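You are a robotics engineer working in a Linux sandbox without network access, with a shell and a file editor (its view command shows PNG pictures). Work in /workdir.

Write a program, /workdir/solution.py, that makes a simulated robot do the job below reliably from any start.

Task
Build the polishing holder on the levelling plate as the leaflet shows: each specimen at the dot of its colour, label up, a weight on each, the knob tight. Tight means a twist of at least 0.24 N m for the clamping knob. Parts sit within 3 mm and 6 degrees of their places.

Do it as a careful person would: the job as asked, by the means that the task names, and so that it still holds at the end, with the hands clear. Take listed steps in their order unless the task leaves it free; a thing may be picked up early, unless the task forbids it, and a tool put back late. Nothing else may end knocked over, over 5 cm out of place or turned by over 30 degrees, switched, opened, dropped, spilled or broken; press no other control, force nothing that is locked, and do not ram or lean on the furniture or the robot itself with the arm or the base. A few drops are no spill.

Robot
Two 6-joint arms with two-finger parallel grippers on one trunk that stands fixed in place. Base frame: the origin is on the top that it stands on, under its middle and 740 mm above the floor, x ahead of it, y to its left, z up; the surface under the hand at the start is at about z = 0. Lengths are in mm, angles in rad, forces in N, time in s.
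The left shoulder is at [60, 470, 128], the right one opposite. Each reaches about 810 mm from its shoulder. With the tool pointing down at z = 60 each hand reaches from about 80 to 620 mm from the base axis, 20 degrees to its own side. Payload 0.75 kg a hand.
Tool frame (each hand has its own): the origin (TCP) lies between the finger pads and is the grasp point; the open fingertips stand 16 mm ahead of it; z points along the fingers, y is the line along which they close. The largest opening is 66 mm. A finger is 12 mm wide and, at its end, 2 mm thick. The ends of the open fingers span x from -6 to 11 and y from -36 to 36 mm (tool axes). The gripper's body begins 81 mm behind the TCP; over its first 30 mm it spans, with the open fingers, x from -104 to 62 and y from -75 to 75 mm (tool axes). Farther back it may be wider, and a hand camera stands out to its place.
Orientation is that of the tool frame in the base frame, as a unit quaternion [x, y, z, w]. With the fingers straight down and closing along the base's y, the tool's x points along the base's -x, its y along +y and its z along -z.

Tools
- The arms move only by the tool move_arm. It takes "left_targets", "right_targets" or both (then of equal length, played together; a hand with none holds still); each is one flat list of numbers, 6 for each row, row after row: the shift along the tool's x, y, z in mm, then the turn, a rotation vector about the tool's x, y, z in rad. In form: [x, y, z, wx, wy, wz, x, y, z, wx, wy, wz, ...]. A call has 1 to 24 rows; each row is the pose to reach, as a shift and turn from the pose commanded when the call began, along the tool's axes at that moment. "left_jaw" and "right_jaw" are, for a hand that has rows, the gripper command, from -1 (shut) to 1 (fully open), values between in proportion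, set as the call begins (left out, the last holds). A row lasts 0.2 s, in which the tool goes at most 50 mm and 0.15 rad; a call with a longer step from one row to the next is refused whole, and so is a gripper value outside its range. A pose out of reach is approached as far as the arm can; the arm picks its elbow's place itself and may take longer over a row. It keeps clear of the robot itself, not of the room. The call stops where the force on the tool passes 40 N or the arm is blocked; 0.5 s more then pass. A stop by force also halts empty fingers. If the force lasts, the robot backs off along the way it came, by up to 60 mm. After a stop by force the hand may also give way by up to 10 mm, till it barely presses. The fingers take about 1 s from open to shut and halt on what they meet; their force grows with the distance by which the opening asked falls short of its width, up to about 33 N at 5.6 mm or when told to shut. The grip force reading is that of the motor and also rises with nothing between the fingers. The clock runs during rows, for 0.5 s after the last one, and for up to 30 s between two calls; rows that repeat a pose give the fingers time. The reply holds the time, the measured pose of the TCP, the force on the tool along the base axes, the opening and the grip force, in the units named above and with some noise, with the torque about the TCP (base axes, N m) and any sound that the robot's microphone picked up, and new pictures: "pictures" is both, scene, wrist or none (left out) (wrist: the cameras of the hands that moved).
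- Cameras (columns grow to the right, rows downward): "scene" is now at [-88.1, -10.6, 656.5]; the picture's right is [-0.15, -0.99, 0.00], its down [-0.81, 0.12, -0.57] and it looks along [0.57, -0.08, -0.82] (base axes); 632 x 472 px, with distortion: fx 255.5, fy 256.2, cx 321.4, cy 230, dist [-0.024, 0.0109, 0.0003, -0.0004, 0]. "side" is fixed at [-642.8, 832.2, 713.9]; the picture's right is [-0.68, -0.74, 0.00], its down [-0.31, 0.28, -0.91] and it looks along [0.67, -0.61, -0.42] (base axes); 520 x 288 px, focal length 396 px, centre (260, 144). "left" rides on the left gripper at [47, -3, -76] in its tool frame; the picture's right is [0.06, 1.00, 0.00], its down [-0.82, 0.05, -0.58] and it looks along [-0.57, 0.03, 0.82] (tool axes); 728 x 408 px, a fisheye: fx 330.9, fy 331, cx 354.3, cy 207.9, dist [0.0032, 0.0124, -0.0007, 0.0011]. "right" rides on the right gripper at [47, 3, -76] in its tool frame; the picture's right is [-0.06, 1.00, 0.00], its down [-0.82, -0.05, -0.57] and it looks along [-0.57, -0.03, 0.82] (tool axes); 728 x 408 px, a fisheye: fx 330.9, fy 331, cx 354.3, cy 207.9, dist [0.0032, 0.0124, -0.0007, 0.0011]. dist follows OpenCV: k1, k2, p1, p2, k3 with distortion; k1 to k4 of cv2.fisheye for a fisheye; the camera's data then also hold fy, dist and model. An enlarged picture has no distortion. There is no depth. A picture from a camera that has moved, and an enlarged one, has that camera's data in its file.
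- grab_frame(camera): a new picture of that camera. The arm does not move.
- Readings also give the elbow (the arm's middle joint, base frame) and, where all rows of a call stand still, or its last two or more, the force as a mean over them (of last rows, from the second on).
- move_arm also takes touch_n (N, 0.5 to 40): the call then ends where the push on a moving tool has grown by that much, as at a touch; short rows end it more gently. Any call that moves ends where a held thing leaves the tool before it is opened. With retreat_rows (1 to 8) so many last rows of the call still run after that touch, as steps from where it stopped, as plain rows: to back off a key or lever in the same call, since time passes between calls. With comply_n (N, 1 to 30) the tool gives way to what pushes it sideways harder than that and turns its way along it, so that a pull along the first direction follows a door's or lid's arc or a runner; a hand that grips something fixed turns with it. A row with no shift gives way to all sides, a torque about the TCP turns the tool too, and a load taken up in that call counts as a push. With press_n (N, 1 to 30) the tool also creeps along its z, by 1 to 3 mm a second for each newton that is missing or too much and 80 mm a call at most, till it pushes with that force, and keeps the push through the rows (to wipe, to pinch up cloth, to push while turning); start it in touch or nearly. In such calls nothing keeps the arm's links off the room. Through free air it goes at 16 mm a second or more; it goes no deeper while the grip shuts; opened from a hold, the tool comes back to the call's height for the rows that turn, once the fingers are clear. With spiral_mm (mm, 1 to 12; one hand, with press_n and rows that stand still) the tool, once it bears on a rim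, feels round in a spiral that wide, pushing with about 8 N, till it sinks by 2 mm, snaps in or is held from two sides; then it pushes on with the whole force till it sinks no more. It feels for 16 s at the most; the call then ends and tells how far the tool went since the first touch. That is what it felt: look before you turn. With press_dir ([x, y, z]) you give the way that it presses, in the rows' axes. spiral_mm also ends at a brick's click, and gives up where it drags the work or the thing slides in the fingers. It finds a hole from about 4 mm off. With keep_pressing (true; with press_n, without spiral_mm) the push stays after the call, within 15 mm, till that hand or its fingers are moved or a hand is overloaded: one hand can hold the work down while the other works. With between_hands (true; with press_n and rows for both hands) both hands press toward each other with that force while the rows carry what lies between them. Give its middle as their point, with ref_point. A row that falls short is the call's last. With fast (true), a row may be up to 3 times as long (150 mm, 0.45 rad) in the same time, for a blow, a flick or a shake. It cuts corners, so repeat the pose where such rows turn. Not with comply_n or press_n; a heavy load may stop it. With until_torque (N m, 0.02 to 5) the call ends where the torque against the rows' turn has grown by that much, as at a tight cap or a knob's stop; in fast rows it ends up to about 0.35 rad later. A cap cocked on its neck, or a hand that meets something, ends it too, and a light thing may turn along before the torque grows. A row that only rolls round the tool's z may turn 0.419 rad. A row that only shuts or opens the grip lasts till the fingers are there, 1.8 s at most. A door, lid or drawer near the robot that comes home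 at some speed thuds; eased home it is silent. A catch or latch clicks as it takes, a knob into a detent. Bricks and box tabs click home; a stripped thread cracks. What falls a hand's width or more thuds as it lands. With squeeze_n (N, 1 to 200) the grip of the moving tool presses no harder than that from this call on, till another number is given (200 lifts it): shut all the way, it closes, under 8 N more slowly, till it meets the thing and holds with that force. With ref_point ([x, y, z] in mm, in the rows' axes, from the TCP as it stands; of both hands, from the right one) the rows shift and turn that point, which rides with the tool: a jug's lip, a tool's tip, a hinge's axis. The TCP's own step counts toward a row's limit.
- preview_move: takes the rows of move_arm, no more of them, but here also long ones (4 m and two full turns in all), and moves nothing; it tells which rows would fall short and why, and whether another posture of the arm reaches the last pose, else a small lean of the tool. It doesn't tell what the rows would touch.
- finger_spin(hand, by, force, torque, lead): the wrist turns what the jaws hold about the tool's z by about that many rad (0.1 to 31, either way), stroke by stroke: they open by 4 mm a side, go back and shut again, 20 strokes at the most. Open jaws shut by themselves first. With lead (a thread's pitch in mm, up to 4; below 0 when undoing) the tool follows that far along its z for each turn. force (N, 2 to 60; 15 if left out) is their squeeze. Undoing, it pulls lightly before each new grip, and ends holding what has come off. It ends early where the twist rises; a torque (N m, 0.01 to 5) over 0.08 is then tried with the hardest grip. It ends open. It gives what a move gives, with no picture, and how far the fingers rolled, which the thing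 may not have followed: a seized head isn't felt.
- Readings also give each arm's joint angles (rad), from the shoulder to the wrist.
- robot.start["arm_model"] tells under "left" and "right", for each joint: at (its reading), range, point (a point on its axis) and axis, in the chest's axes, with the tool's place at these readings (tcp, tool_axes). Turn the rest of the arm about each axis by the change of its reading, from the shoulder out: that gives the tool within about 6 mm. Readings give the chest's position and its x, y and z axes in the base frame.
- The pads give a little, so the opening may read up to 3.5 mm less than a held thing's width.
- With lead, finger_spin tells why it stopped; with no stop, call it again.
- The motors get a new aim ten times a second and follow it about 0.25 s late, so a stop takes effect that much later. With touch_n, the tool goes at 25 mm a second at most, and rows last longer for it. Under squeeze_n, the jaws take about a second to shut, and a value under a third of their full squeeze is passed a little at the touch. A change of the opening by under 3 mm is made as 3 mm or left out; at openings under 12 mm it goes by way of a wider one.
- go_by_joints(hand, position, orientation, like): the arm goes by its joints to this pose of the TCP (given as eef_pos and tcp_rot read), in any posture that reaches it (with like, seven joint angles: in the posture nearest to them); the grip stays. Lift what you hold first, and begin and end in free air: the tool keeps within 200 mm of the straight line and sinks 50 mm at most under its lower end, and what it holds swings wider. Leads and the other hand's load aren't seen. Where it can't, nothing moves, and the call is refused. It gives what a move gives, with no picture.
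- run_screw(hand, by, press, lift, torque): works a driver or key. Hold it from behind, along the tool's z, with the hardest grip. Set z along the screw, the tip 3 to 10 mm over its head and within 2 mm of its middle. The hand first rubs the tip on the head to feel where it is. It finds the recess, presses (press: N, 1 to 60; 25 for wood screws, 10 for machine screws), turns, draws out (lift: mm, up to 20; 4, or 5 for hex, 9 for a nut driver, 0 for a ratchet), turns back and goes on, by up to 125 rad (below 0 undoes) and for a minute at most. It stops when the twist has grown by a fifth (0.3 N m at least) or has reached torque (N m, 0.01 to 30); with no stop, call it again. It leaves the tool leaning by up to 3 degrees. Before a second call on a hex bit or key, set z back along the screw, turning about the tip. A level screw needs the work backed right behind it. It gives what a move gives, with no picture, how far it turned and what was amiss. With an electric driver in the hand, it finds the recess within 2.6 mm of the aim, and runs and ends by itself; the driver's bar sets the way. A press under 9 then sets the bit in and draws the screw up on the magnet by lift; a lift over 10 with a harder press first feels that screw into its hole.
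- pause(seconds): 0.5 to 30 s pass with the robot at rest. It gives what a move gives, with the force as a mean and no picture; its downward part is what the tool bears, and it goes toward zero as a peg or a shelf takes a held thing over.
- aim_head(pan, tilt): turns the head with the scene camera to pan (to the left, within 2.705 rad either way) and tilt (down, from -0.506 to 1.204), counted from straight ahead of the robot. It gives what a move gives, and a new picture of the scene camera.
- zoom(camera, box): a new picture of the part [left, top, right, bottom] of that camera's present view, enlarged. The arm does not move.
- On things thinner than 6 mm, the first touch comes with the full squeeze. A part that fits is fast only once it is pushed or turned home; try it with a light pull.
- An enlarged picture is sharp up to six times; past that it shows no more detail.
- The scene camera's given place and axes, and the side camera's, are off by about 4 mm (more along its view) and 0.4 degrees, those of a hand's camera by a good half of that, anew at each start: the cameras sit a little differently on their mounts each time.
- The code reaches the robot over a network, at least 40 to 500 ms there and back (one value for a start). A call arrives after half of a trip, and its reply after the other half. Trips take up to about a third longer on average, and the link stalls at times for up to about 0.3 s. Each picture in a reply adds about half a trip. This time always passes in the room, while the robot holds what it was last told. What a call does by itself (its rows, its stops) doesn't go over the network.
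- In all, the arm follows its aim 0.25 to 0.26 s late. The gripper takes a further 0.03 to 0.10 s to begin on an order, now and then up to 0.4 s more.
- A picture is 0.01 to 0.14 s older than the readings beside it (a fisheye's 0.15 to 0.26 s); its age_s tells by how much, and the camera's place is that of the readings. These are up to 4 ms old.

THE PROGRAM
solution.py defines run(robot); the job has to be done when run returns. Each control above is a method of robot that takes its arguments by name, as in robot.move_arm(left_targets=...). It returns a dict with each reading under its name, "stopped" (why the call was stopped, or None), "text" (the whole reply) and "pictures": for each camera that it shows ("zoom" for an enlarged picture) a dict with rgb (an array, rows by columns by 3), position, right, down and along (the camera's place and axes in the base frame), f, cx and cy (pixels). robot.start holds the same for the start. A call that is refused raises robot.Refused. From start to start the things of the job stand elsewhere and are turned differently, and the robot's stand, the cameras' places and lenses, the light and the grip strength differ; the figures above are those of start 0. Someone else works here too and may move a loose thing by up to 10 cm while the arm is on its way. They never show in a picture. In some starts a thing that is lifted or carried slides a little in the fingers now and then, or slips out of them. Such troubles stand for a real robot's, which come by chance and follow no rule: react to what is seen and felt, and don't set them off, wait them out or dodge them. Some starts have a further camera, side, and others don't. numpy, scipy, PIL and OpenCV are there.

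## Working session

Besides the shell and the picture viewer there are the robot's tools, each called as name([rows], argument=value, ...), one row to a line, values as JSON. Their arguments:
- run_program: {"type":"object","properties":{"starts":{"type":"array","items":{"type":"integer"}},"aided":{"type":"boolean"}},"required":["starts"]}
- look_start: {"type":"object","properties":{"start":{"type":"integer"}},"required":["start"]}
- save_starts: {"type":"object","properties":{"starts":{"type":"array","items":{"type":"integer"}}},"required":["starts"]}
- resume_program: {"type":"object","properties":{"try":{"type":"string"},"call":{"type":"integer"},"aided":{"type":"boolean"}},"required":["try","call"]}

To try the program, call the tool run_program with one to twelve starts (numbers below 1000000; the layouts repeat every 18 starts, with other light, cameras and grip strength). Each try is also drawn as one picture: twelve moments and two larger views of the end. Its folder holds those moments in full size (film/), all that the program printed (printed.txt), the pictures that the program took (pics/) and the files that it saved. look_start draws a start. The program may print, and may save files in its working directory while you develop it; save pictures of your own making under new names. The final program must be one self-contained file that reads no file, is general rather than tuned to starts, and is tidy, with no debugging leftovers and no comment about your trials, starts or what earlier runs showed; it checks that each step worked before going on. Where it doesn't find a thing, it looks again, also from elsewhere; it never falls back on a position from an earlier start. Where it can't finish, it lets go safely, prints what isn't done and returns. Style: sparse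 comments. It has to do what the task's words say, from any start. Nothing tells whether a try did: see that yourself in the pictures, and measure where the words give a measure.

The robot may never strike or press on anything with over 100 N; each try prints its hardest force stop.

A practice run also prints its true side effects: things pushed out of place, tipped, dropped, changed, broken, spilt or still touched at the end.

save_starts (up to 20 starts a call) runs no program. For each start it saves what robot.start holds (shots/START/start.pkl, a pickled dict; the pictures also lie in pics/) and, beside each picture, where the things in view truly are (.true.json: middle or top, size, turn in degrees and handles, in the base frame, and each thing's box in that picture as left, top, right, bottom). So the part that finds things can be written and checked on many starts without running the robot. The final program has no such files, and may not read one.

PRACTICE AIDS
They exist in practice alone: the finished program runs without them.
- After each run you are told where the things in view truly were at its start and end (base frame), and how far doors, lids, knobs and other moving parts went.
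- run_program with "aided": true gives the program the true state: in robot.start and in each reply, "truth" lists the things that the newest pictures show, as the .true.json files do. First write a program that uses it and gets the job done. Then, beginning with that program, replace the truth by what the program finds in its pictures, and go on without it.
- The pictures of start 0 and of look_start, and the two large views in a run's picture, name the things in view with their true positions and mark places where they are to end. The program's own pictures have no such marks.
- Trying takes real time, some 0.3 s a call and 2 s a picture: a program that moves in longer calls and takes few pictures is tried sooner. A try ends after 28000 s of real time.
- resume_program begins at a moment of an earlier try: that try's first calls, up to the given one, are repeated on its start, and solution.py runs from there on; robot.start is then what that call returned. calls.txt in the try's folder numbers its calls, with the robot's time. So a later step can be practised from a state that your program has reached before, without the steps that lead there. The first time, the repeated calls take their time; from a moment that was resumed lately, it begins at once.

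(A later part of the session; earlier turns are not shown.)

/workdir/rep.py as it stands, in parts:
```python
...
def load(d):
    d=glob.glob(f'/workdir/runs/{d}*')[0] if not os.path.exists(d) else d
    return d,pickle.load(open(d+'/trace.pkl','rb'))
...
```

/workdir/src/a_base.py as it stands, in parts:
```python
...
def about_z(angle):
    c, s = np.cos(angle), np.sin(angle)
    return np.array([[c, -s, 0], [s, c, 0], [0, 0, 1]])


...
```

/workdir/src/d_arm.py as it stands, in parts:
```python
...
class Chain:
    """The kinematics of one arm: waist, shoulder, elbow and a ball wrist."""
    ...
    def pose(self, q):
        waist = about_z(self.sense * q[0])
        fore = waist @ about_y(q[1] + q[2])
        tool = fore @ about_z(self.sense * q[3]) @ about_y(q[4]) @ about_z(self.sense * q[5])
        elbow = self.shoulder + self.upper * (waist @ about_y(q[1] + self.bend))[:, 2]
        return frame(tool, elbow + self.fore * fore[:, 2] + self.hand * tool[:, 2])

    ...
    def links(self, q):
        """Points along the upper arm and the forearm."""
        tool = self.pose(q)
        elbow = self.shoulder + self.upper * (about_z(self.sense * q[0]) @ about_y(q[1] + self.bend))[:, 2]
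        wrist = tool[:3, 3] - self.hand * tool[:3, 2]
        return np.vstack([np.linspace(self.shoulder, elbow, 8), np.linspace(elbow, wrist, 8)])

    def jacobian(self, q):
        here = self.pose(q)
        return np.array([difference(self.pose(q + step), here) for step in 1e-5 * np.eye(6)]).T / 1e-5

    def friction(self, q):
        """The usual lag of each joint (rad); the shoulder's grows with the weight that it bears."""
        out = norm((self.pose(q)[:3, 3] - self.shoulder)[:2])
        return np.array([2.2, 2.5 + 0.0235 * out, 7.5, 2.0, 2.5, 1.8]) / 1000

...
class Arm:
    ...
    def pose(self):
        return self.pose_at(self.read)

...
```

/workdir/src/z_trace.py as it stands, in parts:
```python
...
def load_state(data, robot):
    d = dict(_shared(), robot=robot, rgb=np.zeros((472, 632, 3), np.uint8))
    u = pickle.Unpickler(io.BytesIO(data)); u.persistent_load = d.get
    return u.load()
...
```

```bash
cd /workdir; export OMP_NUM_THREADS=1; cat src/f_plan.py; cat > k16.py <<'E'
from rep import *
rows=[]
for d in sorted(sum((glob.glob(f'runs/{a}*') for a in sys.argv[1:]),[])):
    d,T=load(d); name=''; out=[]
    for t in T:
        if t[1]=='plan': name=t[2][:8]+' '+str(t[4])
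        if t[1]=='call' and t[2]=='move_arm':
            r=t[4]; s='left' if 'left_targets' in t[3] else 'right'
            fold=r[s+'_joint angles'][3]-0.127; F=norm(r[s+'_wrist_force'])
            rows.append((fold,F))
            if fold<0.8: out.append((name,s[0],round(fold,2),round(F)))
    g={}
    for n,s,f,F in out: g.setdefault(n+s,[]).append((f,F))
    print(os.path.basename(d),'; '.join(f'{k} n{len(v)} f{min(x[0] for x in v):.2f} F{max(x[1] for x in v)}' for k,v in g.items()))
rows=np.array(rows)
for a,b in ((0,.5),(.5,.7),(.7,.85),(.85,1),(1,1.2),(1.2,1.5),(1.5,3)):
    m=(rows[:,0]>=a)&(rows[:,0]<b)
    if m.any(): print(a,b,m.sum(),np.percentile(rows[m,1],[50,90,99,100]).round(1))
E
python3 k16.py 023 024 033
```

```text
# ---------------------------------------------------------------- planning

DOWN = np.diag([-1.0, 1.0, -1.0])
LEANS = sorted({sign * lean for lean in (0, 12, 24, 36, 44, 52, 70, 90, 110, 128, 136, 144, 156, 168, 180)
                for sign in (-1, 1)} - {-180})
LOOSE, SNUG, APPROACH = 10.0, 6.0, 65.0
REGRASP_COST = 5.0


class Grip:
    """The tool's pose on a part, the part's width between the fingers, and a cost for awkwardness."""

    def __init__(self, pose, width, cost):
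        self.pose, self.width, self.cost = pose, width, cost


def side_grip(kind, lean=0, spin=0.0, shy=0.0):
    """Across the part's axis, leaning from it by so many degrees, and shy of the full depth."""
    pad = np.array([0.0 if kind is CLAMPING_KNOB else 3.0, 0.0, 10.0 + shy])
    pinch = frame(about_z(spin) @ about_y(np.radians(lean)), UP * kind.pinch[abs(lean) > 90])
    return Grip(pinch @ frame(DOWN, -DOWN @ pad), kind.width, shy)


def end_grip(kind, side):
    rotation = np.array([[0.0, 0, 1], [side, 0, 0], [0, side, 0]])
    return Grip(frame(rotation, -rotation @ (3, 0, 11)), np.ptp(kind.shape.solids[:, 3:]), 2.0)


def usual_grips(kind):
    if kind.wide:
        return [side_grip(kind, lean, spin) for lean in LEANS if abs(lean) <= 36 for spin in SIXTHS[:3] / 3]
    return [side_grip(kind, lean) for lean in LEANS]


def awkward_grips(kind):
    """For a small part that lies close to something."""
    ends = [end_grip(kind, side) for side in (-1, 1) if kind.shape in (SPECIMEN, WEIGHT)]
    return ends + [side_grip(kind, lean, shy=2.5) for lean in LEANS if not kind.wide]


def backed(tool, distance):
    return shifted(tool, -distance * tool[:3, 2])


class Planner:
    """Chooses the hand and the grip for a part, and a stop on the way where one grip won't do.

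    A way is a hand with a grip. A table gives, for each way that works at a pose of the part,
    its cost and the pose of the part, turned about its axis as suits that way best.
    """

    def __init__(self, bench, part, hands, grips, spare_grips=()):
        self.bench, self.part, self.kind = bench, part, part.kind
        self.hands, self.grips, self.spare_grips = hands, grips, spare_grips
        self.goal = self.stops = None

    def table(self, poses, purpose):
        obstacles = self.bench.obstacles(self.part)
        poses = [spun(pose, spin) for pose in poses for spin in self.kind.spins]
        table = {}
        for way in product(self.hands, self.grips):
            hand, grip = way
            options = [(grip.cost + self.strain(hand, pose @ grip.pose, purpose), pose) for pose in poses]
            for cost, pose in sorted(options, key=lambda option: option[0]):
                least = table.get(way, (np.inf,))[0]
                if cost >= least:
                    break
                cost += self.crowding(grip.width + SNUG, pose @ grip.pose, obstacles)
                if cost < least:
                    table[way] = cost, pose
        return table

    def strain(self, hand, tool, purpose):
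        """What it costs the arm to work with this pose of the tool."""
        if tool[2, 2] > -0.5 or abs(tool[2, 1]) > 0.6:
            return np.inf
        q = hand.joints(tool)
        above = [shifted(tool, UP * (self.kind.hover if purpose == "build" else 45))]
        above += [backed(tool, APPROACH)] * (purpose != "build")
        room = hand.chain.room(q)
        room = min(room, min(hand.chain.room(hand.joints(pose)) for pose in above) + 0.1) if room > 0 else 0
        if room < 0.1:
            return np.inf
        cost = (5 * max(0.5 - room, 0)) ** 2 + 0.04 * (q[3] ** 2 + q[5] ** 2)
        cost += 4 * (1 + tool[2, 2]) + 4 * tool[2, 1] ** 2
        if purpose == "take":
            cost += 0.03 * norm(q - hand.read) ** 2
            cost += 2 * sum(norm(difference(tool, tried)[3:]) < 0.4 for tried in self.part.tried)
        if purpose == "build" and not self.kind.wide:
            cost += (max(local_to(tool, self.bench.top()[1][:3, 3])[0] + 10, 0) / 40) ** 2
        return cost

    @staticmethod
    def crowding(opening, tool, obstacles):
        """What it costs to come so near to other things; nearness to what is below counts less."""
        gripper = gripper_at(opening)
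        poses = tool, shifted(tool, UP * 8), backed(tool, 30)
        points = np.vstack([apply(pose, gripper.points) for pose in poses])
        plain, *others = (gaps(points, obstacles).reshape(3, -1) - gripper.margins).min(1)
        if min(plain, *others) < -3:
            return np.inf
        return (max(3 - plain, 0) / 1.5) ** 2 + (max(11 - min(others), 0) / 6) ** 2

    def choose(self):
        """The best way, the part's poses before and after the move, and whether that seats it."""
        self.goal = self.goal or self.table(self.bench.seats(self.kind), "build")
        taking = self.table([self.part.pose], "take")
        routes = {way: (cost, pose, True) for way, (cost, pose) in self.goal.items()}

        def cheapest(table):
            return min(((table[way][0] + routes[way][0], way) for way in table if way in routes),
                       key=lambda pair: pair[0], default=(np.inf, None))

        if taking and cheapest(taking)[0] > REGRASP_COST + 1:
            self.stops = self.stops or [self.table([pose], "stop") for pose in self.free_places()]
            for stop in self.stops * 2:
                rest = cheapest(stop)[0] + REGRASP_COST
                for way, (cost, pose) in stop.items():
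                    if cost + rest < routes.get(way, (np.inf,))[0]:
                        routes[way] = cost + rest, pose, False
        cost, way = cheapest(taking)
        if self.spare_grips and (way is None or taking[way][0] > 6):
            self.grips, self.spare_grips = self.grips + self.spare_grips, ()
            self.goal = self.stops = None
            return self.choose()
        if way is None:
            raise Failed(f"no way to take the {self.kind.name}")
        trace("plan", self.kind.name, way[0].side, f"{180 - np.degrees(tilt(way[1].pose)):.0f}/{way[1].cost}", cost, taking[way][0], routes[way])
        return way, taking[way][1], *routes[way][1:]

    def free_places(self, upright=False):
        """Poses in which the part can rest in the open, upright or lying."""
        bench, shape = self.bench, self.kind.shape
        mat, place = bench.mat
        spots = np.mgrid[110:470:20, -330:331:20, 8:9].reshape(3, -1).T.astype(float)
        edge = abs(abs(local_to(place, spots))[:, :2] - mat.half[:2]).min(1)
        room = gaps(spots, bench.ROBOT + bench.racks + bench.leaflet + bench.things(self.part))
        room = (room - shape.size) * (edge > shape.size + 8)
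        stretch = np.max([norm(spots - hand.chain.shoulder, axis=1) for hand in self.hands], 0)
        merit = np.minimum(room, 50) - 0.25 * np.maximum(stretch - 540, 0)
        chosen = []
        for k in np.argsort(-merit):
            if room[k] > 15 and all(norm(spots[k] - other) > 85 for other in chosen):
                chosen.append(spots[k])
        rotations = stances((0, 1)) * (upright or self.kind is not LOAD_WEIGHT)
        if not self.kind.wide and (upright or self.kind is LOAD_WEIGHT or tilt(self.part.pose) > 0.8):
            rotations += stances((90, 8))
        poses = [frame(rotation, spot) for spot in chosen[:6] for rotation in rotations]
        return [shifted(pose, -UP * bench.gap_under(shape, pose)) for pose in poses]


023_start36 specimen 12/0.0r n1 f0.73 F9; guide di 24/0.0l n2 f0.74 F7; clamping 24/0.0l n3 f0.69 F15
023_start37 specimen 12/0.0r n6 f0.65 F15; spacer r 24/0.0l n2 f0.77 F7; guide di 24/0.0l n1 f0.78 F13; clamping 24/0.0l n2 f0.73 F12
023_start45 yellow s 0/0.0r n12 f0.67 F18; spacer r 12/0.0l n5 f0.73 F16; clamping 0/0.0l n1 f0.78 F12; load wei 12/0.0r n4 f0.67 F19
023_start48 specimen 0/0.0l n2 f0.77 F12; spacer r 0/0.0l n1 f0.78 F5; guide di 0/0.0l n2 f0.75 F8; clamping 0/0.0l n2 f0.76 F13; load wei 0/0.0r n2 f0.78 F18; load wei 12/0.0r n6 f0.60 F17
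023_start50 specimen 0/0.0l n2 f0.73 F12; yellow s 0/0.0r n10 f0.69 F18; red spec 0/0.0r n11 f0.65 F18; spacer r 0/0.0l n2 f0.77 F14; guide di 0/0.0l n2 f0.73 F9; clamping 0/0.0l n3 f0.69 F14; load wei 12/0.0r n3 f0.73 F18
023_start52 specimen 0/0.0l n2 f0.76 F15; yellow s 0/0.0r n12 f0.64 F19; guide di 0/0.0l n2 f0.78 F8; clamping 0/0.0l n1 f0.76 F10; load wei 12/0.0r n5 f0.72 F13
023_start53 yellow s 0/0.0r n6 f0.72 F13; red spec 0/0.0r n12 f0.68 F18; guide di 0/0.0l n1 f0.80 F16; clamping 0/0.0l n1 f0.80 F13; load wei 12/0.0r n4 f0.73 F17
023_start64 specimen 12/0.0r n5 f0.70 F13; spacer r 24/0.0l n12 f0.58 F17; guide di 24/0.0l n2 f0.77 F11; clamping 24/0.0l n5 f0.68 F18
024_start101 specimen 0/0.0l n2 f0.75 F17; yellow s 0/0.0r n2 f0.76 F5; red spec 0/0.0r n10 f0.67 F14; spacer r 0/0.0l n1 f0.80 F4; guide di 0/0.0l n2 f0.75 F13; clamping 0/0.0l n2 f0.71 F14; load wei 12/0.0r n5 f0.73 F17
024_start104 specimen 0/0.0l n3 f0.75 F14; yellow s 0/0.0r n15 f0.68 F17; red spec 0/0.0r n11 f0.64 F18; spacer r 0/0.0l n2 f0.76 F14; guide di 0/0.0l n2 f0.70 F12; clamping 0/0.0l n2 f0.69 F14; load wei 12/0.0r n4 f0.76 F18
024_start107 yellow s 0/0.0r n4 f0.73 F12; red spec 0/0.0r n12 f0.67 F16; clamping 0/0.0l n1 f0.77 F14; load wei 12/0.0r n5 f0.59 F19
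024_start110 specimen 0/0.0l n2 f0.73 F16; yellow s 0/0.0r n15 f0.64 F16; spacer r 0/0.0l n2 f0.79 F13; guide di 0/0.0l n2 f0.71 F16; clamping 12/0.0l n1 f0.78 F12; load wei 12/0.0r n1 f0.80 F4
024_start114 yellow s 0/0.0r n9 f0.67 F16
024_start118 specimen 12/0.0r n6 f0.67 F15; spacer r 24/0.0l n4 f0.76 F15; guide di 24/0.0l n1 f0.77 F16; clamping 24/0.0l n1 f0.73 F14
024_start120 specimen 0/0.0l n2 f0.74 F10; spacer r 0/0.0l n1 f0.78 F5; guide di 0/0.0l n2 f0.74 F12; clamping 0/0.0l n2 f0.71 F14; load wei 0/0.0r n1 f0.78 F18; load wei 12/0.0r n2 f0.51 F17; load wei 90/2.0r n1 f0.56 F17
024_start121 yellow s 0/0.0r n11 f0.69 F19; red spec 0/0.0r n15 f0.66 F17; clamping 12/0.0l n2 f0.72 F16; load wei 36/0.0l n7 f0.50 F21; load wei 0/0.0r n2 f0.76 F18; load wei 12/0.0r n2 f0.77 F18
024_start123 specimen 0/0.0l n2 f0.77 F8; yellow s 0/0.0r n11 f0.69 F17; guide di 0/0.0l n1 f0.78 F15; clamping 0/0.0l n1 f0.75 F14; load wei 12/0.0r n2 f0.71 F13
024_start127 l n1 f0.80 F9; specimen 12/0.0r n5 f0.66 F14; spacer r 24/0.0l n2 f0.78 F5; guide di 24/0.0l n2 f0.78 F14; clamping 24/0.0l n3 f0.67 F13
024_start130 specimen 0/0.0l n2 f0.77 F17; yellow s 0/0.0r n9 f0.62 F14; spacer r 12/0.0l n1 f0.79 F14; guide di 0/0.0l n2 f0.77 F12; clamping 0/0.0l n1 f0.74 F14; load wei 12/0.0r n4 f0.52 F16
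024_start133 black sp 0/0.0r n2 f0.75 F4; load wei 12/0.0r n1 f0.79 F17; load wei 24/0.0r n4 f0.72 F15
033_start198 specimen 12/0.0r n9 f0.15 F18; guide di 24/0.0l n2 f0.74 F7; clamping 24/0.0l n1 f0.78 F14
033_start199 specimen 12/0.0r n6 f0.64 F13; spacer r 24/0.0l n3 f0.78 F11; guide di 24/0.0l n2 f0.79 F15; clamping 24/0.0l n2 f0.74 F12
033_start200 specimen 0/0.0l n2 f0.73 F14; yellow s 0/0.0r n13 f0.64 F20; spacer r 0/0.0l n1 f0.77 F4; guide di 0/0.0l n2 f0.75 F8; clamping 12/0.0l n1 f0.80 F12; load wei 0/0.0r n1 f0.79 F18; load wei 12/0.0r n2 f0.79 F11
033_start201 spacer r 12/0.0l n2 f0.75 F4
033_start203 specimen 0/0.0l n1 f0.78 F5; red spec 0/0.0r n14 f0.67 F17; guide di 0/0.0l n1 f0.80 F7; load wei 12/0.0r n3 f0.62 F18
033_start205 black sp 0/0.0r n2 f0.74 F4; yellow s 12/0.0r n15 f0.53 F18; load wei 12/0.0r n1 f0.77 F18; load wei 24/0.0r n3 f0.65 F19
033_start206 black sp 0/0.0r n7 f0.70 F16; yellow s 12/0.0r n10 f0.56 F17; load wei 12/0.0r n2 f0.74 F18; load wei 24/0.0r n12 f0.61 F18
033_start208 specimen 12/0.0r n4 f0.68 F14; spacer r 24/0.0l n8 f0.67 F18; guide di 24/0.0l n2 f0.75 F13; clamping 24/0.0l n16 f0.64 F16
033_start210 specimen 0/0.0l n2 f0.75 F13; yellow s 0/0.0r n15 f0.64 F19; red spec 12/0.0r n1 f0.76 F12; guide di 0/0.0l n2 f0.73 F5; clamping 0/0.0l n1 f0.75 F12; load wei 0/0.0r n1 f0.80 F8; load wei 12/0.0r n2 f0.52 F17
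033_start211 yellow s 0/0.0r n8 f0.68 F16; red spec 0/0.0r n11 f0.64 F14; guide di 0/0.0l n1 f0.79 F12; clamping 12/0.0l n1 f0.79 F14; load wei 12/0.0r n4 f0.57 F21
033_start213 specimen 0/0.0l n2 f0.78 F10; yellow s 0/0.0r n13 f0.68 F18; guide di 0/0.0l n2 f0.78 F14; clamping 0/0.0l n1 f0.75 F14; load wei 24/0.0r n3 f0.72 F18
033_start214 specimen 0/0.0l n2 f0.78 F17; yellow s 0/0.0r n14 f0.65 F19; guide di 0/0.0l n2 f0.77 F8; load wei 12/0.0r n6 f0.68 F18
0 0.5 8 [10.2 18.  18.2 18.3]
0.5 0.7 105 [10.6 16.6 20.7 21.2]
0.7 0.85 1008 [ 7.9 16.  18.5 19.6]
0.85 1 1749 [ 5.5 13.5 16.8 19.2]
1 1.2 2483 [ 4.9 11.1 14.7 18.2]
1.2 1.5 1948 [ 4.6  9.8 12.1 16.2]
1.5 3 4371 [ 4.3  7.6 10.1 22. ]
```

```bash
cd /workdir; export OMP_NUM_THREADS=1; cat > d1.py <<'E'
from rep import *
import pickle
rows=[]
for d in sorted(glob.glob('runs/033*')):
    d,T=load(d); S=pickle.load(open(d+'/states.pkl','rb'))
    from st import load_state,R
    job=load_state(S[min(S)],R()); ch={h.side:h.chain for h in job.hands}
    for t in T:
        if t[1]=='drag':
            n,_,side,before,goal,cmd,read,push,name,hold,free,tail,cnt=t
            rows.append(dict(run=os.path.basename(d),n=n,side=side,before=before,goal=goal,cmd=cmd,read=read,push=push,name=name,hold=hold,free=free,tail=tail,cnt=cnt))
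pickle.dump((rows,{s:dict(c.__dict__) for s,c in ch.items()}),open('/tmp/drag.pkl','wb')); print(len(rows))
E
python3 d1.py; cat > d2.py <<'E'
from dev import *
np.set_printoptions(precision=1,suppress=True,linewidth=220)
rows,C=pickle.load(open('/tmp/drag.pkl','rb'))
def chain(s):
    c=Chain.__new__(Chain); c.__dict__.update(C[s]); return c
CH={s:chain(s) for s in C}
def levers(c,q):
    tool=c.pose(q); L=c.links(q); el=L[7]; wr=L[-1]; tcp=tool[:3,3]
    u=about_z(c.sense*q[0])[:,0]
    return [(p-c.shoulder)@u for p in (el,wr,tcp)]
for r in rows: r['x']=np.array(levers(CH[r['side']],r['read']))/1000
if __name__=='__main__':
  kinds=['specimen disc','guide disc','load weight']
  for j in (1,2,4):
    print('joint',j,'cols: const, lever, | s, s*lever, | payload lever x3 | s*payload(disc)')
    for run in sorted({r['run'] for r in rows}):
      for side in ('left','right'):
        R_=[r for r in rows if r['run']==run and r['side']==side and r['free'] and r['push'][j]!=0 and (r['read']-r['before'])[j]*r['push'][j]>0.003 and (r['tail'][-1]-r['tail'][0])[j]*r['push'][j]>=0]
        if len(R_)<25: continue
        X=[];y=[]
        for r in R_:
            e,w,t=r['x']; s=r['push'][j]
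            lev={1:(t+w+e*1.5)/3,2:(t+w)/2-e,4:t-w}[j]; pl={1:t,2:t-e,4:t-w}[j]
            X.append([1,lev,s,s*lev]+[pl*(r['name']==k) for k in kinds]+[s*pl*(r['name']==kinds[0])]); y.append(1000*(r['cmd']-r['read'])[j])
        X=np.array(X);y=np.array(y); lam=np.diag([1e-3,1e-3,1e-3,1e-3,.005,.005,.005,.02])
        w=np.linalg.solve(X.T@X+lam,X.T@y); print(run[4:],side[0],len(y),w,'sd %.1f'%np.std(y-X@w))
E
python3 d2.py
```

```text
3378
joint 1 cols: const, lever, | s, s*lever, | payload lever x3 | s*payload(disc)
start198 l 33 [ -3.6 -41.9   1.6  29.4   0.    0.2   0.    0. ] sd 3.2
start198 r 135 [ -3.7 -37.1   1.4  34.1 -14.8   0.   -4.7   2.3] sd 4.8
start199 l 30 [ -5.2 -37.2   1.8  30.    0.   -2.5   0.    0. ] sd 3.4
start199 r 113 [ -2.5 -40.2   2.8  26.6 -15.    0.   -6.7   5.8] sd 3.8
start200 l 53 [ -0.9 -46.6   2.4  27.3 -22.7  -5.4 -10.7   3.5] sd 2.9
start200 r 114 [ -4.4 -36.7   3.1  26.8   0.    0.   -5.7   0. ] sd 3.8
start201 l 42 [ -3.5 -39.3   5.   20.1 -12.9  -7.2   0.    5.1] sd 2.4
start201 r 105 [ -5.3 -33.7   4.4  19.6   0.    0.   -8.2   0. ] sd 3.1
start203 l 42 [ -3.6 -36.    1.9  31.3 -10.6  -8.7   0.   -5.8] sd 2.6
start203 r 110 [ -5.3 -26.8   1.8  29.    0.    0.  -10.9   0. ] sd 5.4
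start205 l 50 [ -3.5 -29.3   3.1  24.3 -20.6 -15.8   0.    3.4] sd 4.1
start205 r 89 [ -1.4 -41.9   3.1  25.2   0.    0.   -2.9   0. ] sd 3.9
start206 l 48 [ -2.9 -35.7   4.   21.5 -16.4  -1.4   0.    6. ] sd 2.5
start206 r 91 [ -2.7 -40.    4.2  23.2   0.    0.   -4.7   0. ] sd 2.3
start208 l 36 [ -5.3 -34.7   2.6  24.8   0.   -9.    2.3   0. ] sd 2.2
start208 r 116 [ -3.8 -36.2   2.   29.1 -24.7   0.   -6.2   5.1] sd 3.5
start210 l 40 [ -3.8 -37.5   4.4  22.8 -22.1  -9.6   0.   -0.3] sd 3.8
start210 r 113 [ -4.  -35.1   1.3  28.4   0.    0.   -7.    0. ] sd 3.6
start211 l 39 [ -2.6 -39.8   5.1  21.3 -21.4 -12.9   0.    3.4] sd 2.4
start211 r 127 [ -3.3 -35.5   3.6  23.9   0.    0.   -6.    0. ] sd 3.3
start213 l 43 [ -2.1 -37.7   3.7  20.5 -17.4 -11.5   0.   13.8] sd 5.5
start213 r 109 [ -4.1 -36.3   2.2  28.3   0.    0.   -7.    0. ] sd 3.2
start214 l 38 [ -3.2 -34.6   1.2  29.2 -30.7  -3.8   0.    8.3] sd 2.6
start214 r 105 [ -4.9 -31.7   3.8  24.8   0.    0.   -9.    0. ] sd 3.8
joint 2 cols: const, lever, | s, s*lever, | payload lever x3 | s*payload(disc)
start198 l 37 [  5.  -38.7   1.6  19.6   0.  -23.7   0.    0. ] sd 4.3
start198 r 142 [ 18.9 -96.9 -14.6  75.6   0.4   0.    5.6 -15.9] sd 10.2
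start199 l 38 [ -2.8 -12.7   6.    6.3   0.   -9.9   0.    0. ] sd 5.4
start199 r 109 [  26.4 -106.6  -14.7   78.3  -11.8    0.   -13.1  -19.1] sd 6.3
start200 l 58 [-4.2 -7.4  7.4 -5.7 -4.  -3.9 17.5 13.4] sd 3.6
start200 r 119 [ -1.3 -20.   12.9 -21.6   0.    0.   -3.5   0. ] sd 3.5
start201 l 52 [  3.9 -40.4  12.5 -20.2 -15.6 -14.9   0.   12.1] sd 4.2
start201 r 107 [  0.1 -25.9  12.4 -19.7   0.    0.    2.2   0. ] sd 3.7
start203 l 41 [ -9.2   1.7  12.9 -23.4 -24.7   4.6   0.  -11. ] sd 4.0
start203 r 115 [-12.1  16.5  16.3 -34.5   0.    0.   -7.4   0. ] sd 4.0
start205 l 55 [  2.2 -40.   11.5 -20.   -9.5   2.1   0.    4.3] sd 5.8
start205 r 116 [ -4.5 -21.5   3.8   9.5   0.    0.  -23.    0. ] sd 5.6
start206 l 49 [ -8.1  -0.9  21.6 -51.8 -17.2 -10.9   0.   -6.8] sd 2.8
start206 r 107 [  4.1 -47.6   7.4   0.3   0.    0.   -8.4   0. ] sd 4.3
start208 l 50 [  3.7 -43.   11.5 -17.3   0.   -2.7 -20.4   0. ] sd 4.7
start208 r 119 [-16.1  32.4  24.9 -65.   -1.3   0.    0.2 -18. ] sd 3.7
start210 l 41 [ -0.3 -23.   10.   -6.1   4.1   1.8   0.    5.8] sd 5.3
start210 r 131 [  8.2 -62.3   8.   -4.3   0.    0.    4.    0. ] sd 5.4
start211 l 39 [ -3.8 -16.1   5.7   6.7  11.3   8.4   0.   12.2] sd 3.6
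start211 r 133 [  0.4 -29.2   4.8   5.9   0.    0.   -3.5   0. ] sd 4.1
start213 l 47 [-17.2  36.5  16.1 -33.1 -16.   -1.3   0.  -10. ] sd 3.6
start213 r 116 [  1.7 -29.7   8.1  -3.7   0.    0.   -5.4   0. ] sd 3.6
start214 l 51 [  0.6 -38.3  12.9 -20.8   5.6 -11.7   0.  -11. ] sd 4.7
start214 r 117 [  6.8 -52.6  10.2 -11.8   0.    0.    1.8   0. ] sd 4.7
joint 4 cols: const, lever, | s, s*lever, | payload lever x3 | s*payload(disc)
start198 l 39 [ -0.6 -12.8   3.3  13.4   0.   43.4   0.    0. ] sd 3.6
start198 r 141 [  -0.5   72.7    1.1  123.8 -105.1    0.   -48.2  -72.7] sd 5.8
start199 l 39 [ -1.  -16.1   2.4  -8.4   0.   12.    0.    0. ] sd 4.3
start199 r 122 [ -3.1 147.5   3.8 -16.7 -55.1   0.  -39.2 -23.3] sd 6.6
start200 l 56 [ -1.7  -3.8   2.4 -47.8  11.6  -1.3 -14.4  -0.4] sd 3.4
start200 r 118 [ -0.7 -11.1   3.5  12.6   0.    0.  -26.5   0. ] sd 3.4
start201 l 51 [  0.1 -38.    3.7 -10.2   5.2  -6.2   0.   18.3] sd 3.9
start201 r 112 [-1.3 46.6  2.6 46.8  0.   0.   2.4  0. ] sd 3.8
start203 l 47 [   0.2 -101.3    1.6    6.5    1.1   -3.     0.    -0.4] sd 3.2
start203 r 120 [  0.6 -35.7   2.8 -46.8   0.    0.   47.9   0. ] sd 3.9
start205 l 57 [  0.2   7.1   2.6 -34.5  -0.    4.    0.    0.1] sd 4.3
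start205 r 122 [  1.8 -21.    3.2 -17.9   0.    0.   45.4   0. ] sd 4.8
start206 l 49 [ -0.9  21.7   3.8 -51.3  13.3   8.9   0.   -4.2] sd 2.5
start206 r 111 [-0.2  6.7  3.1  0.6  0.   0.  -7.   0. ] sd 3.9
start208 l 54 [ -0.2  -6.7   2.8  -7.8   0.  -20.1  22.1   0. ] sd 4.1
start208 r 119 [  -0.7 -130.6    3.4  -65.8   -1.1    0.    16.8  -31.7] sd 3.8
start210 l 46 [ -1.9 -37.    3.   48.7  12.4   9.3   0.   -3.1] sd 4.1
start210 r 130 [ 0.5 -2.7  2.5  2.7  0.   0.  28.2  0. ] sd 4.0
start211 l 39 [-1.4 94.1  2.7  1.6 -7.2 -6.7  0.   2. ] sd 3.7
start211 r 135 [  0.1  12.9   2.9  -2.6   0.    0.  -26.5   0. ] sd 4.0
start213 l 45 [ -0.1 -53.3   3.9 -24.3   1.2   1.    0.    0.3] sd 3.7
start213 r 118 [ -1.2  -5.8   1.8  -0.8   0.    0.  -22.6   0. ] sd 3.4
start214 l 47 [  0.3 -67.4   2.3  -0.6   5.5  -7.7   0.    2.3] sd 4.1
start214 r 120 [ -0.6   6.5   2.5  -8.5   0.    0.  -24.4   0. ] sd 3.8
```

```bash
cd /workdir; export OMP_NUM_THREADS=1; cat > d3.py <<'E'
from d2 import *
kinds=['specimen disc','guide disc','load weight','specimen','spacer ring','clamping knob']
def kind(r): return None if not r['name'] else r['name'] if r['name'] in kinds else 'specimen'
def moved(r,j): return r['push'][j]!=0 and (r['read']-r['before'])[j]*r['push'][j]>0.003 and (r['tail'][-1]-r['tail'][0])[j]*r['push'][j]>=0
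if __name__=='__main__':
  for j in range(6):
    R_=[r for r in rows if r['free'] and moved(r,j)]
    X=[];y=[]
    for r in R_:
        e,w,t=r['x']; s=r['push'][j]; pl={1:t,2:t-e,4:t-w}.get(j,0)
        X.append([1,e,w,t-w,s,s*e,s*w,s*(t-w)]+[pl*(kind(r)==k) for k in kinds]+[s*pl*(kind(r)==kinds[0])]); y.append(1000*(r['cmd']-r['read'])[j])
    X=np.array(X);y=np.array(y); W=np.ones(len(y))
    for _ in range(5):
        w=np.linalg.solve(X.T@(X*W[:,None])+1e-2*np.eye(X.shape[1]),X.T@(y*W)); res=y-X@w; W=1/(1+(res/5)**2)
    print(j,len(y),w,'sd %.1f mad %.1f'%(res.std(),1.48*np.median(abs(res))))
  # the sizes of the leftover by kind of move, in mm at the tool
E
python3 d3.py
```

```text
0 1228 [  2.4  12.5 -10.4  -1.4   0.9  -9.3   5.6  -2.7   0.    0.    0.    0.    0.    0.    0. ] sd 2.7 mad 2.3
1 1821 [ -2.5 -16.  -29.2  -2.    4.1  19.3  12.7   2.5 -17.4  -6.7  -5.2  -0.4   0.3  -2.5   4.8] sd 3.9 mad 2.9
2 1989 [  0.5  25.3 -26.6 -20.2   5.4  -8.8   5.7  -0.5 -13.9  -7.9  -5.   -4.4  -8.5  -3.4  -3.8] sd 5.6 mad 4.2
3 1310 [  3.    9.3  -9.8  10.5   7.5  27.1 -23.2   1.6   0.    0.    0.    0.    0.    0.    0. ] sd 2.9 mad 2.5
4 2037 [  2.4  14.3 -11.   -1.6   6.7   8.2 -12.2  -0.8   2.8  -4.   -4.6   6.1  -5.6 -14.  -28.9] sd 4.5 mad 4.0
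5 1546 [  1.2   5.2  -3.1 -12.5   4.9   9.  -10.7   5.    0.    0.    0.    0.    0.    0.    0. ] sd 3.8 mad 3.6
```

```bash
cd /workdir; export OMP_NUM_THREADS=1; cat > d4.py <<'E'
from d3 import *
MASS={'specimen disc':.4,'guide disc':.17,'load weight':.1}
for r in rows:
    c=CH[r['side']]; r['J']=c.jacobian(r['read'])[:3]; r['f']=c.friction(r['goal']); r['ok']=r['free'] and moved(r,1) and moved(r,2)
    r['mv']=np.array([moved(r,j) for j in range(6)])
def ff0(r): return np.zeros(6)
def ff1(r):
    e,w,t=r['x']; m=42*MASS.get(r['name'],0)
    return -np.array([0,2.5+16*e+29*w+m*t,26*(w-e)+20*(t-w)+m*(t-e),0,0,0])/1000
def ff2(r):
    e,w,t=r['x']; m=42*MASS.get(r['name'],0)
    return -np.array([0,(38+m)*t,(24+m)*(t-e),0,0,0])/1000
def ff3(r):
    e,w,t=r['x']; m=42*MASS.get(r['name'],0)
    return -np.array([0,38*w+m*t,26*(w-e)+m*(t-e),0,0,0])/1000
def sim(ff,q0=.0006,q1=.01,qm=.03,fg=.01,noise=(1,3,4,1.5,3,1.5),p0=.01,pm=.25):
    out=[];key=None;noise=np.array(noise)/1000;D={}
    for r in rows:
        k=r['run'],r['side']
        if k not in D: D[k]=[np.tile([0.,1.],(6,1)),np.tile(np.diag([p0**2,pm**2]),(6,1,1)),None]
        S,P,name=D[k]
        if name!=r['name']: P[:,0,0]+=fg**2; D[k][2]=r['name']
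        fr=r['push']*r['f']; short=(r['cmd']-r['read'])-(ff(r)+S[:,0]+S[:,1]*fr); mv=r['read']-r['before']
        if r['ok']: out.append(np.r_[-r['J']@(short*r['mv']),norm(mv),r['name'] is not None])
        if not r['free']: continue
        P+=np.diag([q0**2+(q1*min(norm(mv),1))**2,qm**2])
        for j in np.flatnonzero(fr):
            if abs(mv[j])>.001 or short[j]*np.sign(fr[j])>.0007:
                s=np.array([1,fr[j]]); g=P[j]@s/(s@P[j]@s+noise[j]**2); S[j]+=g*np.clip(short[j],-.03,.03); P[j]-=np.outer(g,s@P[j])
        S[:,1]=np.clip(S[:,1],.3,2.5)
    o=np.array(out); big=o[:,3]>.3
    return ' | '.join('z '+str(np.percentile(o[m,2],[0.5,5,50,95,99.5]))+' xy %.2f'%np.sqrt((o[m,:2]**2).sum(1).mean()) for m in (big,~big))
if __name__=='__main__':
  print('old ',sim(ff0))
  for ff in (ff1,ff2,ff3): print(ff.__name__,sim(ff))
  for kw in (dict(q1=.003,fg=.003),dict(q1=.001,fg=.001),dict(q1=.001,fg=.001,q0=.0002,qm=.01),dict(q1=.0005,fg=.0005,q0=.0001,qm=.005,p0=.004),dict(q1=.002,fg=.001,q0=.0003,qm=.01,p0=.004,noise=(2,4,5,2.5,4,3)),dict(q1=0,fg=0,q0=0,qm=0,p0=0,pm=0)):
    print(kw); print('ff1',sim(ff1,**kw)); print('ff2',sim(ff2,**kw))
E
python3 d4.py
```

```text
old  z [-10.6  -6.8   0.    4.6   7.1] xy 1.95 | z [-10.5  -3.1  -0.1   2.3   9.2] xy 1.07
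ff1 z [-6.2 -2.9 -0.1  2.2  4.4] xy 1.66 | z [-9.  -2.2 -0.1  2.   9.2] xy 1.04
ff2 z [-6.2 -3.3 -0.1  2.5  4.8] xy 1.67 | z [-9.1 -2.3 -0.1  2.1  9.3] xy 1.04
ff3 z [-6.3 -3.2 -0.1  2.6  4.9] xy 1.68 | z [-9.1 -2.3 -0.1  2.   9.2] xy 1.04
{'q1': 0.003, 'fg': 0.003}
ff1 z [-6.2 -2.3 -0.1  1.9  3.7] xy 1.55 | z [-6.  -2.1 -0.1  1.9  9.2] xy 0.97
ff2 z [-6.3 -2.7 -0.1  2.1  4.8] xy 1.56 | z [-5.9 -2.2 -0.1  2.   9.4] xy 0.97
{'q1': 0.001, 'fg': 0.001}
ff1 z [-5.3 -2.1 -0.   1.7  3.7] xy 1.48 | z [-5.  -2.1 -0.1  1.7  9.2] xy 0.93
ff2 z [-5.6 -2.2 -0.   1.9  4.7] xy 1.49 | z [-5.2 -2.2 -0.2  1.8  9.4] xy 0.93
{'q1': 0.001, 'fg': 0.001, 'q0': 0.0002, 'qm': 0.01}
ff1 z [-5.1 -1.9  0.   1.7  3.7] xy 1.44 | z [-4.  -2.  -0.2  1.6  9.6] xy 0.92
ff2 z [-5.2 -2.1 -0.   1.9  4.6] xy 1.46 | z [-4.  -2.2 -0.2  1.7  9.6] xy 0.92
{'q1': 0.0005, 'fg': 0.0005, 'q0': 0.0001, 'qm': 0.005, 'p0': 0.004}
ff1 z [-4.7 -1.7  0.   1.6  3.7] xy 1.38 | z [-3.7 -2.  -0.2  1.5  9.8] xy 0.89
ff2 z [-4.8 -1.9  0.   1.7  4.2] xy 1.39 | z [-3.9 -2.2 -0.2  1.7  9.8] xy 0.89
{'q1': 0.002, 'fg': 0.001, 'q0': 0.0003, 'qm': 0.01, 'p0': 0.004, 'noise': (2, 4, 5, 2.5, 4, 3)}
ff1 z [-5.1 -1.9 -0.   1.7  3.7] xy 1.41 | z [-4.3 -1.9 -0.2  1.6  9.5] xy 0.89
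ff2 z [-5.4 -2.  -0.   1.8  4.6] xy 1.42 | z [-4.1 -2.1 -0.2  1.8  9.6] xy 0.89
{'q1': 0, 'fg': 0, 'q0': 0, 'qm': 0, 'p0': 0, 'pm': 0}Traceback (most recent call last):
  File "/workdir/d4.py", line 37, in <module>
    print(kw); print('ff1',sim(ff1,**kw)); print('ff2',sim(ff2,**kw))
                           ~~~^^^^^^^^^^
  File "/workdir/d4.py", line 26, in sim
    P+=np.diag([q0**2+(q1*min(norm(mv),1))**2,qm**2])
numpy._core._exceptions._UFuncOutputCastingError: Cannot cast ufunc 'add' output from dtype('float64') to dtype('int64') with casting rule 'same_kind'
```

```bash
cd /workdir; cat src/e_bench.py
```

```text
# ---------------------------------------------------------------- the bench

def stances(*leans):
    """Orientations for pairs of a lean (degrees) and a number of headings."""
    return [about_z(2 * np.pi * k / count) @ about_y(np.radians(lean))
            for lean, count in leans for k in range(count)]


class Kind:
    """What the parts of one sort have in common.

    width is where the fingers take it; pinch is how far up its axis, from its top side and from
    its under side; seat is the height of its middle over the plate when built in; entry is how
    far over the seat it meets what guides it; hover is how far over it it can move sideways.
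    """

    def __init__(self, name, shape, colour, width, pinch, seat, entry, hover):
        self.name, self.shape, self.colour, self.width, self.pinch = name, shape, colour, width, pinch
        self.seat, self.entry, self.hover = seat, entry, hover
        self.wide = shape.radius > 50
        self.spins = SIXTHS if self.wide else np.radians(np.arange(0, 360, 15))


SPECIMEN_DISC = Kind("specimen disc", DISC, "white", 32, (7, 7), 12, 57, 85)
SPACER_RING = Kind("spacer ring", RING, "orange", 34, (3, -3), 30, 33, 60)
GUIDE_DISC = Kind("guide disc", GUIDE, "tan", 32, (6, 6), 47, 21, 50)
CLAMPING_KNOB = Kind("clamping knob", KNOB, "black", 34, (1, 1), 74.5, 5.3, 25)
LOAD_WEIGHT = Kind("load weight", WEIGHT, "yellow", 24, (12, 6), 47, 20, 62)
SPECIMENS = [Kind(colour + " specimen", SPECIMEN, colour, 32, (7.5, -5), 12, 10, 40)
             for colour in ("green", "black", "yellow", "red", "blue", "white")]
DOT_COLOURS = {"green": (60, 165, 95), "black": (45, 48, 52), "yellow": (215, 195, 50),
               "red": (185, 60, 58), "blue": (55, 90, 200), "white": (220, 225, 225)}
SEEN = 0.28
KNOB_HOME = 67.0


class Part:
    def __init__(self, kind):
        self.kind = kind
        self.pose = None
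        self.seat = None
        self.tried = []


def levelled(pose):
    """The same round thing, with its y axis level."""
    x, y, _ = pose[:3, 2]
    return frame(about_z(np.arctan2(y, x)) @ about_y(tilt(pose)), pose[:3, 3])


def gaps(points, obstacles):
    """From each point to the nearest of some posed shapes, as far as that is near."""
    least = np.full(len(points), 200.0)
    for shape, pose in obstacles:
        local = local_to(pose, points)
        if (local ** 2).sum(1).min() < (shape.size + 75) ** 2:
            least = np.minimum(least, shape.distance(local))
    return least


def count_near(pose, poses):
    return sum(norm((pose - other)[:3, 3]) < 25 for other in poses)


class Bench:
    """Where things are. A built-in part has a seat, its pose on the plate."""

    TABLE = Block(820, 1280, 100), frame(None, (325, 0, -50))
    ROBOT = [(Shape([(0, 0, 56, 0, 48), (0, 0, 44, 0, 110)]), frame()),
             (Shape([(0, 0, 32, 0, 600)]), frame(about_y(-0.33), (0, 0, 90)))]
    ROBOT += [(Shape([(0, 0, 116, 0, 20), (0, 0, 96, 0, 170), (-110, 0, 85, 0, 90)]), frame(None, (60, y, 0)))
              for y in (470, -470)]

    def __init__(self):
        kinds = [SPECIMEN_DISC, *SPECIMENS, SPACER_RING, GUIDE_DISC, CLAMPING_KNOB] + [LOAD_WEIGHT] * 6
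        self.parts = [Part(kind) for kind in kinds]
        self.plate = self.mat = None
        self.racks, self.leaflet, self.dots = [], [], {}
        self.failures, self.mirages = [], []
        self.guide, self.knob = self.parts[8:10]
        self.tight = False

    def loose(self):
        return [part for part in self.parts if part.seat is None]

    def exposed(self):
        """The small parts that are built in, and neither covered nor caught by the thread."""
        parts = self.parts[1:8] if self.guide.seat is None else self.parts[9:]
        return [part for part in parts if part.seat is not None
                and (part is not self.knob or part.seat[2, 3] > CLAMPING_KNOB.seat - 2)]

    def place_of(self, part):
        return part.pose if part.seat is None else self.plate @ part.seat

    def things(self, *but):
        """The plate and the parts, as posed shapes."""
        return [(PLATE, self.plate)] + [(part.kind.shape, self.place_of(part)) for part in self.parts
                                        if part not in but and self.place_of(part) is not None]

    def fixed(self):
        """The racks, and the holder as far as it is built."""
        return self.racks + self.things(*self.loose())

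    def vacant(self, pose, *but):
        return all(norm((pose - other)[:3, 3]) > 17 for _, other in self.things(*but))

    def on_holder(self, part):
        return norm((part.pose - self.plate)[:2, 3]) < PLATE.radius + part.kind.shape.radius

    def obstacles(self, *but):
        return [self.TABLE, self.mat] + self.ROBOT + self.racks + self.leaflet + self.things(*but)

    def top(self):
        """The highest built-in disc, else the plate."""
        discs = [(part.kind.shape, self.place_of(part)) for part in self.parts
                 if part.kind.wide and part.seat is not None]
        return discs[-1] if discs else (PLATE, self.plate)

    def landmarks(self):
        """The top disc with what stands firm on it, and what else on the holder may hide them."""
        top, firm = self.top(), (WEIGHT, KNOB) if self.tight else ()
        built = self.things(*self.loose())
        return ([top] + [thing for thing in built if thing[0] in firm],
                [thing for thing in built if thing[0] not in (top[0], *firm)])

    def seats(self, kind):
        """The free places for a kind; the holes of the top disc say exactly where."""
        if kind in SPECIMENS:
            angles = [self.dots[kind.colour]]
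        elif kind is LOAD_WEIGHT:
            angles = SIXTHS
        else:
            return [shifted(self.plate, UP * kind.seat)]
        holes = apply(self.top()[1], around(PITCH_RADIUS, np.array(angles)))
        holes[:, 2] = self.plate[2, 3] + kind.seat
        taken = [self.place_of(part)[:3, 3] for part in self.parts if part.seat is not None]
        return [frame(self.plate[:3, :3], hole) for hole in holes
                if norm(taken - hole, axis=1).min() > 10]

    def gap_under(self, shape, pose):
        """How far the shape could sink onto the table, the mat or the holder."""
        points = apply(pose, shape.skin)
        ground = np.zeros(len(points))
        for base, place in (self.mat, (PLATE, self.plate), self.top()):
            top = place[2, 3] + base.level
            under = np.c_[points[:, :2], np.full(len(points), top - 3)]
            ground[base.distance(local_to(place, under)) < 0] = top
        return (points[:, 2] - ground).min()

    def rested(self, view, shape, pose):
        """Moves the pose along the line of sight till the shape rests on something."""
        way = pose[:3, 3] - view.eye
        for _ in range(2):
            pose = shifted(pose, -way / min(way[2], -0.2 * norm(way)) * self.gap_under(shape, pose))
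        return pose

    def read_dots(self, view):
        colours = np.array([view.typical(apply(self.plate, around(3, SIXTHS) + dot)) * view.gain
                            for dot in around(DOT_RADIUS, SIXTHS)])
        wanted = np.array(list(DOT_COLOURS.values()))
        misfit = norm(np.log(wanted[:, None]) - np.log(colours), axis=2)
        self.dots = dict(zip(DOT_COLOURS, SIXTHS[linear_sum_assignment(misfit)[1]]))

    def find_fixtures(self, view):
        """The mat and the leaflet behind it."""
        stroke = 4 * view.scale(self.plate[:3, 3])
        edge = np.vstack([patch[:, 0] for patch in view.patches("mat", stroke)
                          if cv2.contourArea(patch) > 80 * stroke ** 2])
        edge = view.on_level(edge, MAT_HEIGHT)[:, :2].astype(np.float32)
        middle, sides, degrees = cv2.minAreaRect(edge[norm(edge - self.plate[:2, 3], axis=1) < 480])
        self.mat = Block(*sides, 2 * MAT_HEIGHT), frame(about_z(np.radians(degrees)), (*middle, 0))
        self.racks, self.leaflet = [], []
        for patch in view.patches("white", 1)[:3]:
            foot = view.on_level(patch[:, 0], 0)
            front = foot[foot[:, 0] < foot[:, 0].min() + 25]
            if np.ptp(front[:, 1]) > 200 and front[:, 0].min() > self.plate[0, 3]:
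                pose = frame(about_y(0.47), (np.median(front[:, 0]) - 3, front[:, 1].mean(), 0))
                board = Block(30, np.ptp(front[:, 1]) + 16, 700), pose @ frame(None, (15, 0, 0))
                self.leaflet.append(board)

    def find_racks(self, view, close_up):
        """Finds the racks on the mat; close_up gives an enlarged view of some points."""
        mat, place = self.mat
        beside = np.ones_like(view.free)
        view.blank(beside, apply(place, mat.skin))
        view.mask("grey")[beside > 0] = 0
        view.blank(view.mask("grey"), apply(self.plate, PLATE.skin))
        guesses = [spun(shifted(place, UP * MAT_HEIGHT), spin) for spin in (0, np.pi / 2)]
        for _ in range(4):
            fit = match(view, RACK, guesses, mat.half.max(), (3, 0.01, 0.1), colour="grey")
            pose = self.rested(view, RACK, fit.pose)
            near = close_up(apply(pose, RACK.skin * (4, 1.4, 1)))
            for shape, known in self.racks:
                near.blank(near.mask("grey"), apply(known, shape.skin))
            fit = locate(near, RACK, pose, 40, (2, 0.01, 0.1), colour="grey")
            if fit.support > 0.2:
                self.racks.append((RACK, self.rested(near, RACK, fit.pose)))
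            view.blank(view.mask("grey"), apply(fit.pose, RACK.skin))

    def detect(self, view, only=None):
        """The loose parts that the view shows, as (kind, fit); only limits them to one colour."""
        kinds = list(dict.fromkeys(part.kind for part in self.loose()))
        built = [(part.kind.shape, self.place_of(part)) for part in self.parts
                 if part.seat is not None and not part.kind.wide]
        stroke = 2.5 * view.f / view.eye[2]
        found = []
        for colour in [only] if only else dict.fromkeys(kind.colour for kind in kinds):
            patches = cv2.drawContours(np.zeros_like(view.free), view.patches(colour, stroke), -1, 1, -1)
            for shape, pose in built + self.racks * (colour == "black"):
                view.blank(patches, apply(pose, shape.skin))
            for _ in range(14):
                _, depth, _, pixel = cv2.minMaxLoc(cv2.distanceTransform(patches, cv2.DIST_L2, 5))
                if depth < 2 * stroke:
                    break
                spot = self.spot_at(view, pixel)
                radius = depth / view.scale(spot)
                fits = [(kind, self.identify(view, kind, spot)) for kind in kinds
                        if kind.colour == colour and 0.35 < radius / kind.shape.radius < 2.1
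                        and self.open_table(view, spot)]
                for kind, fit in fits if colour == "black" else ():
                    insert = apply(fit.pose, around(5.2, np.arange(20) * np.pi / 10, kind.shape.level))
                    if (view.fill(insert, "yellow") > 0.2) != (kind is CLAMPING_KNOB):
                        fit.support *= 0.7
                kind, fit = max(fits, key=lambda pair: pair[1].support, default=(None, Fit(None)))
                if fit.support > SEEN and view.share(apply(fit.pose, kind.shape.skin)) > 0.7:
                    view.blank(patches, apply(fit.pose, kind.shape.skin))
                    if abs(self.gap_under(kind.shape, fit.pose)) < 9 or not kind.wide:
                        fit.pose = self.rested(view, kind.shape, fit.pose)
                    found.append((kind, fit))
                if fits:
                    cv2.circle(patches, pixel, int(depth) + 2, 0, -1)
                else:
                    cv2.floodFill(patches, None, pixel, 0)
        return found

    def spot_at(self, view, pixel):
        """Where a part is that shows at the pixel: on the holder, else on the table."""
        shape, pose = self.top()
        level = pose[2, 3] + shape.level
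        over = norm((view.on_level(pixel, level + 4) - pose[:3, 3])[:2]) < shape.radius
        return view.on_level(pixel, level + 12 if over else 20)

    def open_table(self, view, spot):
        """Whether the spot is on the table, and not behind the robot or the leaflet."""
        table, pose = self.TABLE
        return ((spot - view.eye) @ view.pose[:3, 2] > 0
                and (abs(local_to(pose, spot)) < table.half)[:2].all()
                and unhidden(spot[None], view.eye, self.ROBOT + self.leaflet, -8)[0])

    def identify(self, view, kind, spot):
        """The best fit of a kind at the spot. It takes good evidence to call a part propped up."""
        shape = kind.shape
        others = [(other, pose) for other, pose in self.fixed()
                  if norm(pose[:3, 3] - spot) < other.size + 130]

        def attempt(rotations, sway, guesses=()):
            resting = [self.rested(view, shape, frame(r, spot - r @ shape.bulk)) for r in rotations]
            return match(view, shape, [*resting, *guesses], 0.4 * shape.radius + 10, (8, sway, 0.3),
                         others, kind.colour)

        if kind.wide:
            fit = attempt([about_z(spin) for spin in ONE_SIXTH], 0.25)
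            if fit.support < 0.55:
                rough = attempt(stances((0, 1), (12, 6), (24, 10), (36, 12)), 0.25).pose
                propped = locate(view, shape, rough, 30, (25, 0.15, 0.3), others, kind.colour, ONE_SIXTH)
                fit = propped if propped.support > fit.support + 0.06 else fit
            return fit
        holes = apply(self.plate, around(PITCH_RADIUS, SIXTHS, kind.seat))
        sunk = [frame(None, hole) for hole in holes if norm((hole - spot)[:2]) < 30]
        fit = attempt(stances((0, 1), (90, 14), (180, 1)), 0.05, sunk)
        if fit.support < 0.7:
            again = locate(view, shape, fit.pose, 10, (8, 0.05, 0.3), others, kind.colour)
            if again.support > fit.support and abs(self.gap_under(shape, again.pose)) < 7:
                fit = again
            propped = attempt(stances((25, 8), (60, 10), (120, 10), (155, 8)), 0.25)
            fit = propped if propped.support > fit.support + 0.06 else fit
        if kind.colour not in ("black", "white"):
            fit.support *= min(1.0, 1.2 - view.spill(apply(fit.pose, shape.skin), kind.colour))
        fit.pose = levelled(self.righted(view, kind, fit.pose))
        return fit

    def righted(self, view, kind, pose):
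        """Tells a part's top from its bottom where its outline does not."""
        over = pose @ frame(about_y(np.pi))
        if kind in SPECIMENS:
            near, far = (pose, over) if local_to(pose, view.eye)[2] > 0 else (over, pose)
            return near if view.labelled(near) else far
        return over if kind is SPACER_RING and pose[2, 2] < 0 else pose

    def credit(self, fit):
        """A sighting counts less far from the mat, and where a close look has shown nothing."""
        off_mat = gaps(fit.pose[None, :3, 3], [self.mat])[0]
        return fit.support - 0.001 * off_mat - 0.15 * count_near(fit.pose, self.mirages)

    def take_stock(self, sightings):
        """Gives each loose part the best free sighting of its kind, or else of its colour."""
        for part in self.loose():
            part.pose = None
        sightings = sorted((pair for pair in sightings if self.credit(pair[1]) > 0.18),
                           key=lambda pair: -self.credit(pair[1]))
        for key in (lambda kind: kind, lambda kind: kind.colour):
            for kind, fit in sightings:
                waiting = [part for part in self.loose() if part.pose is None
                           and key(part.kind) == key(kind) and part.kind.wide == kind.wide]
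                if waiting and self.vacant(fit.pose):
                    waiting[0].pose = fit.pose

    def sits(self, view, part, goal):
        """The part's pose, if the view shows it sitting at the goal."""
        kind = part.kind
        fit = locate(view, kind.shape, goal, 10, (6, 0.08, 0.1), self.things(part), kind.colour)
        toward, off = unit(view.eye - goal[:3, 3]), (fit.pose - goal)[:3, 3]
        trace("check", kind.name, np.r_[off, norm(np.cross(off, toward)), off @ toward, np.degrees(tilt(fit.pose))], fit.support)
        play = 1.7 if kind is LOAD_WEIGHT else 1.0
        there = fit.support > SEEN and norm(np.cross(off, toward)) < 2.8 * play and -8 < off @ toward < 5
        upright = tilt(fit.pose) < 0.1 * play and (kind not in SPECIMENS or view.labelled(fit.pose))
        return fit.pose if there and upright else None

    def seat(self, part, goal, seen):
        """Notes the part as built in; a disc has some play on the post."""
        askew = wrap(heading(seen) - heading(self.plate), np.pi / 3) * part.kind.wide
        part.seat = frame(about_z(askew), local_to(self.plate, goal[:3, 3]))
```

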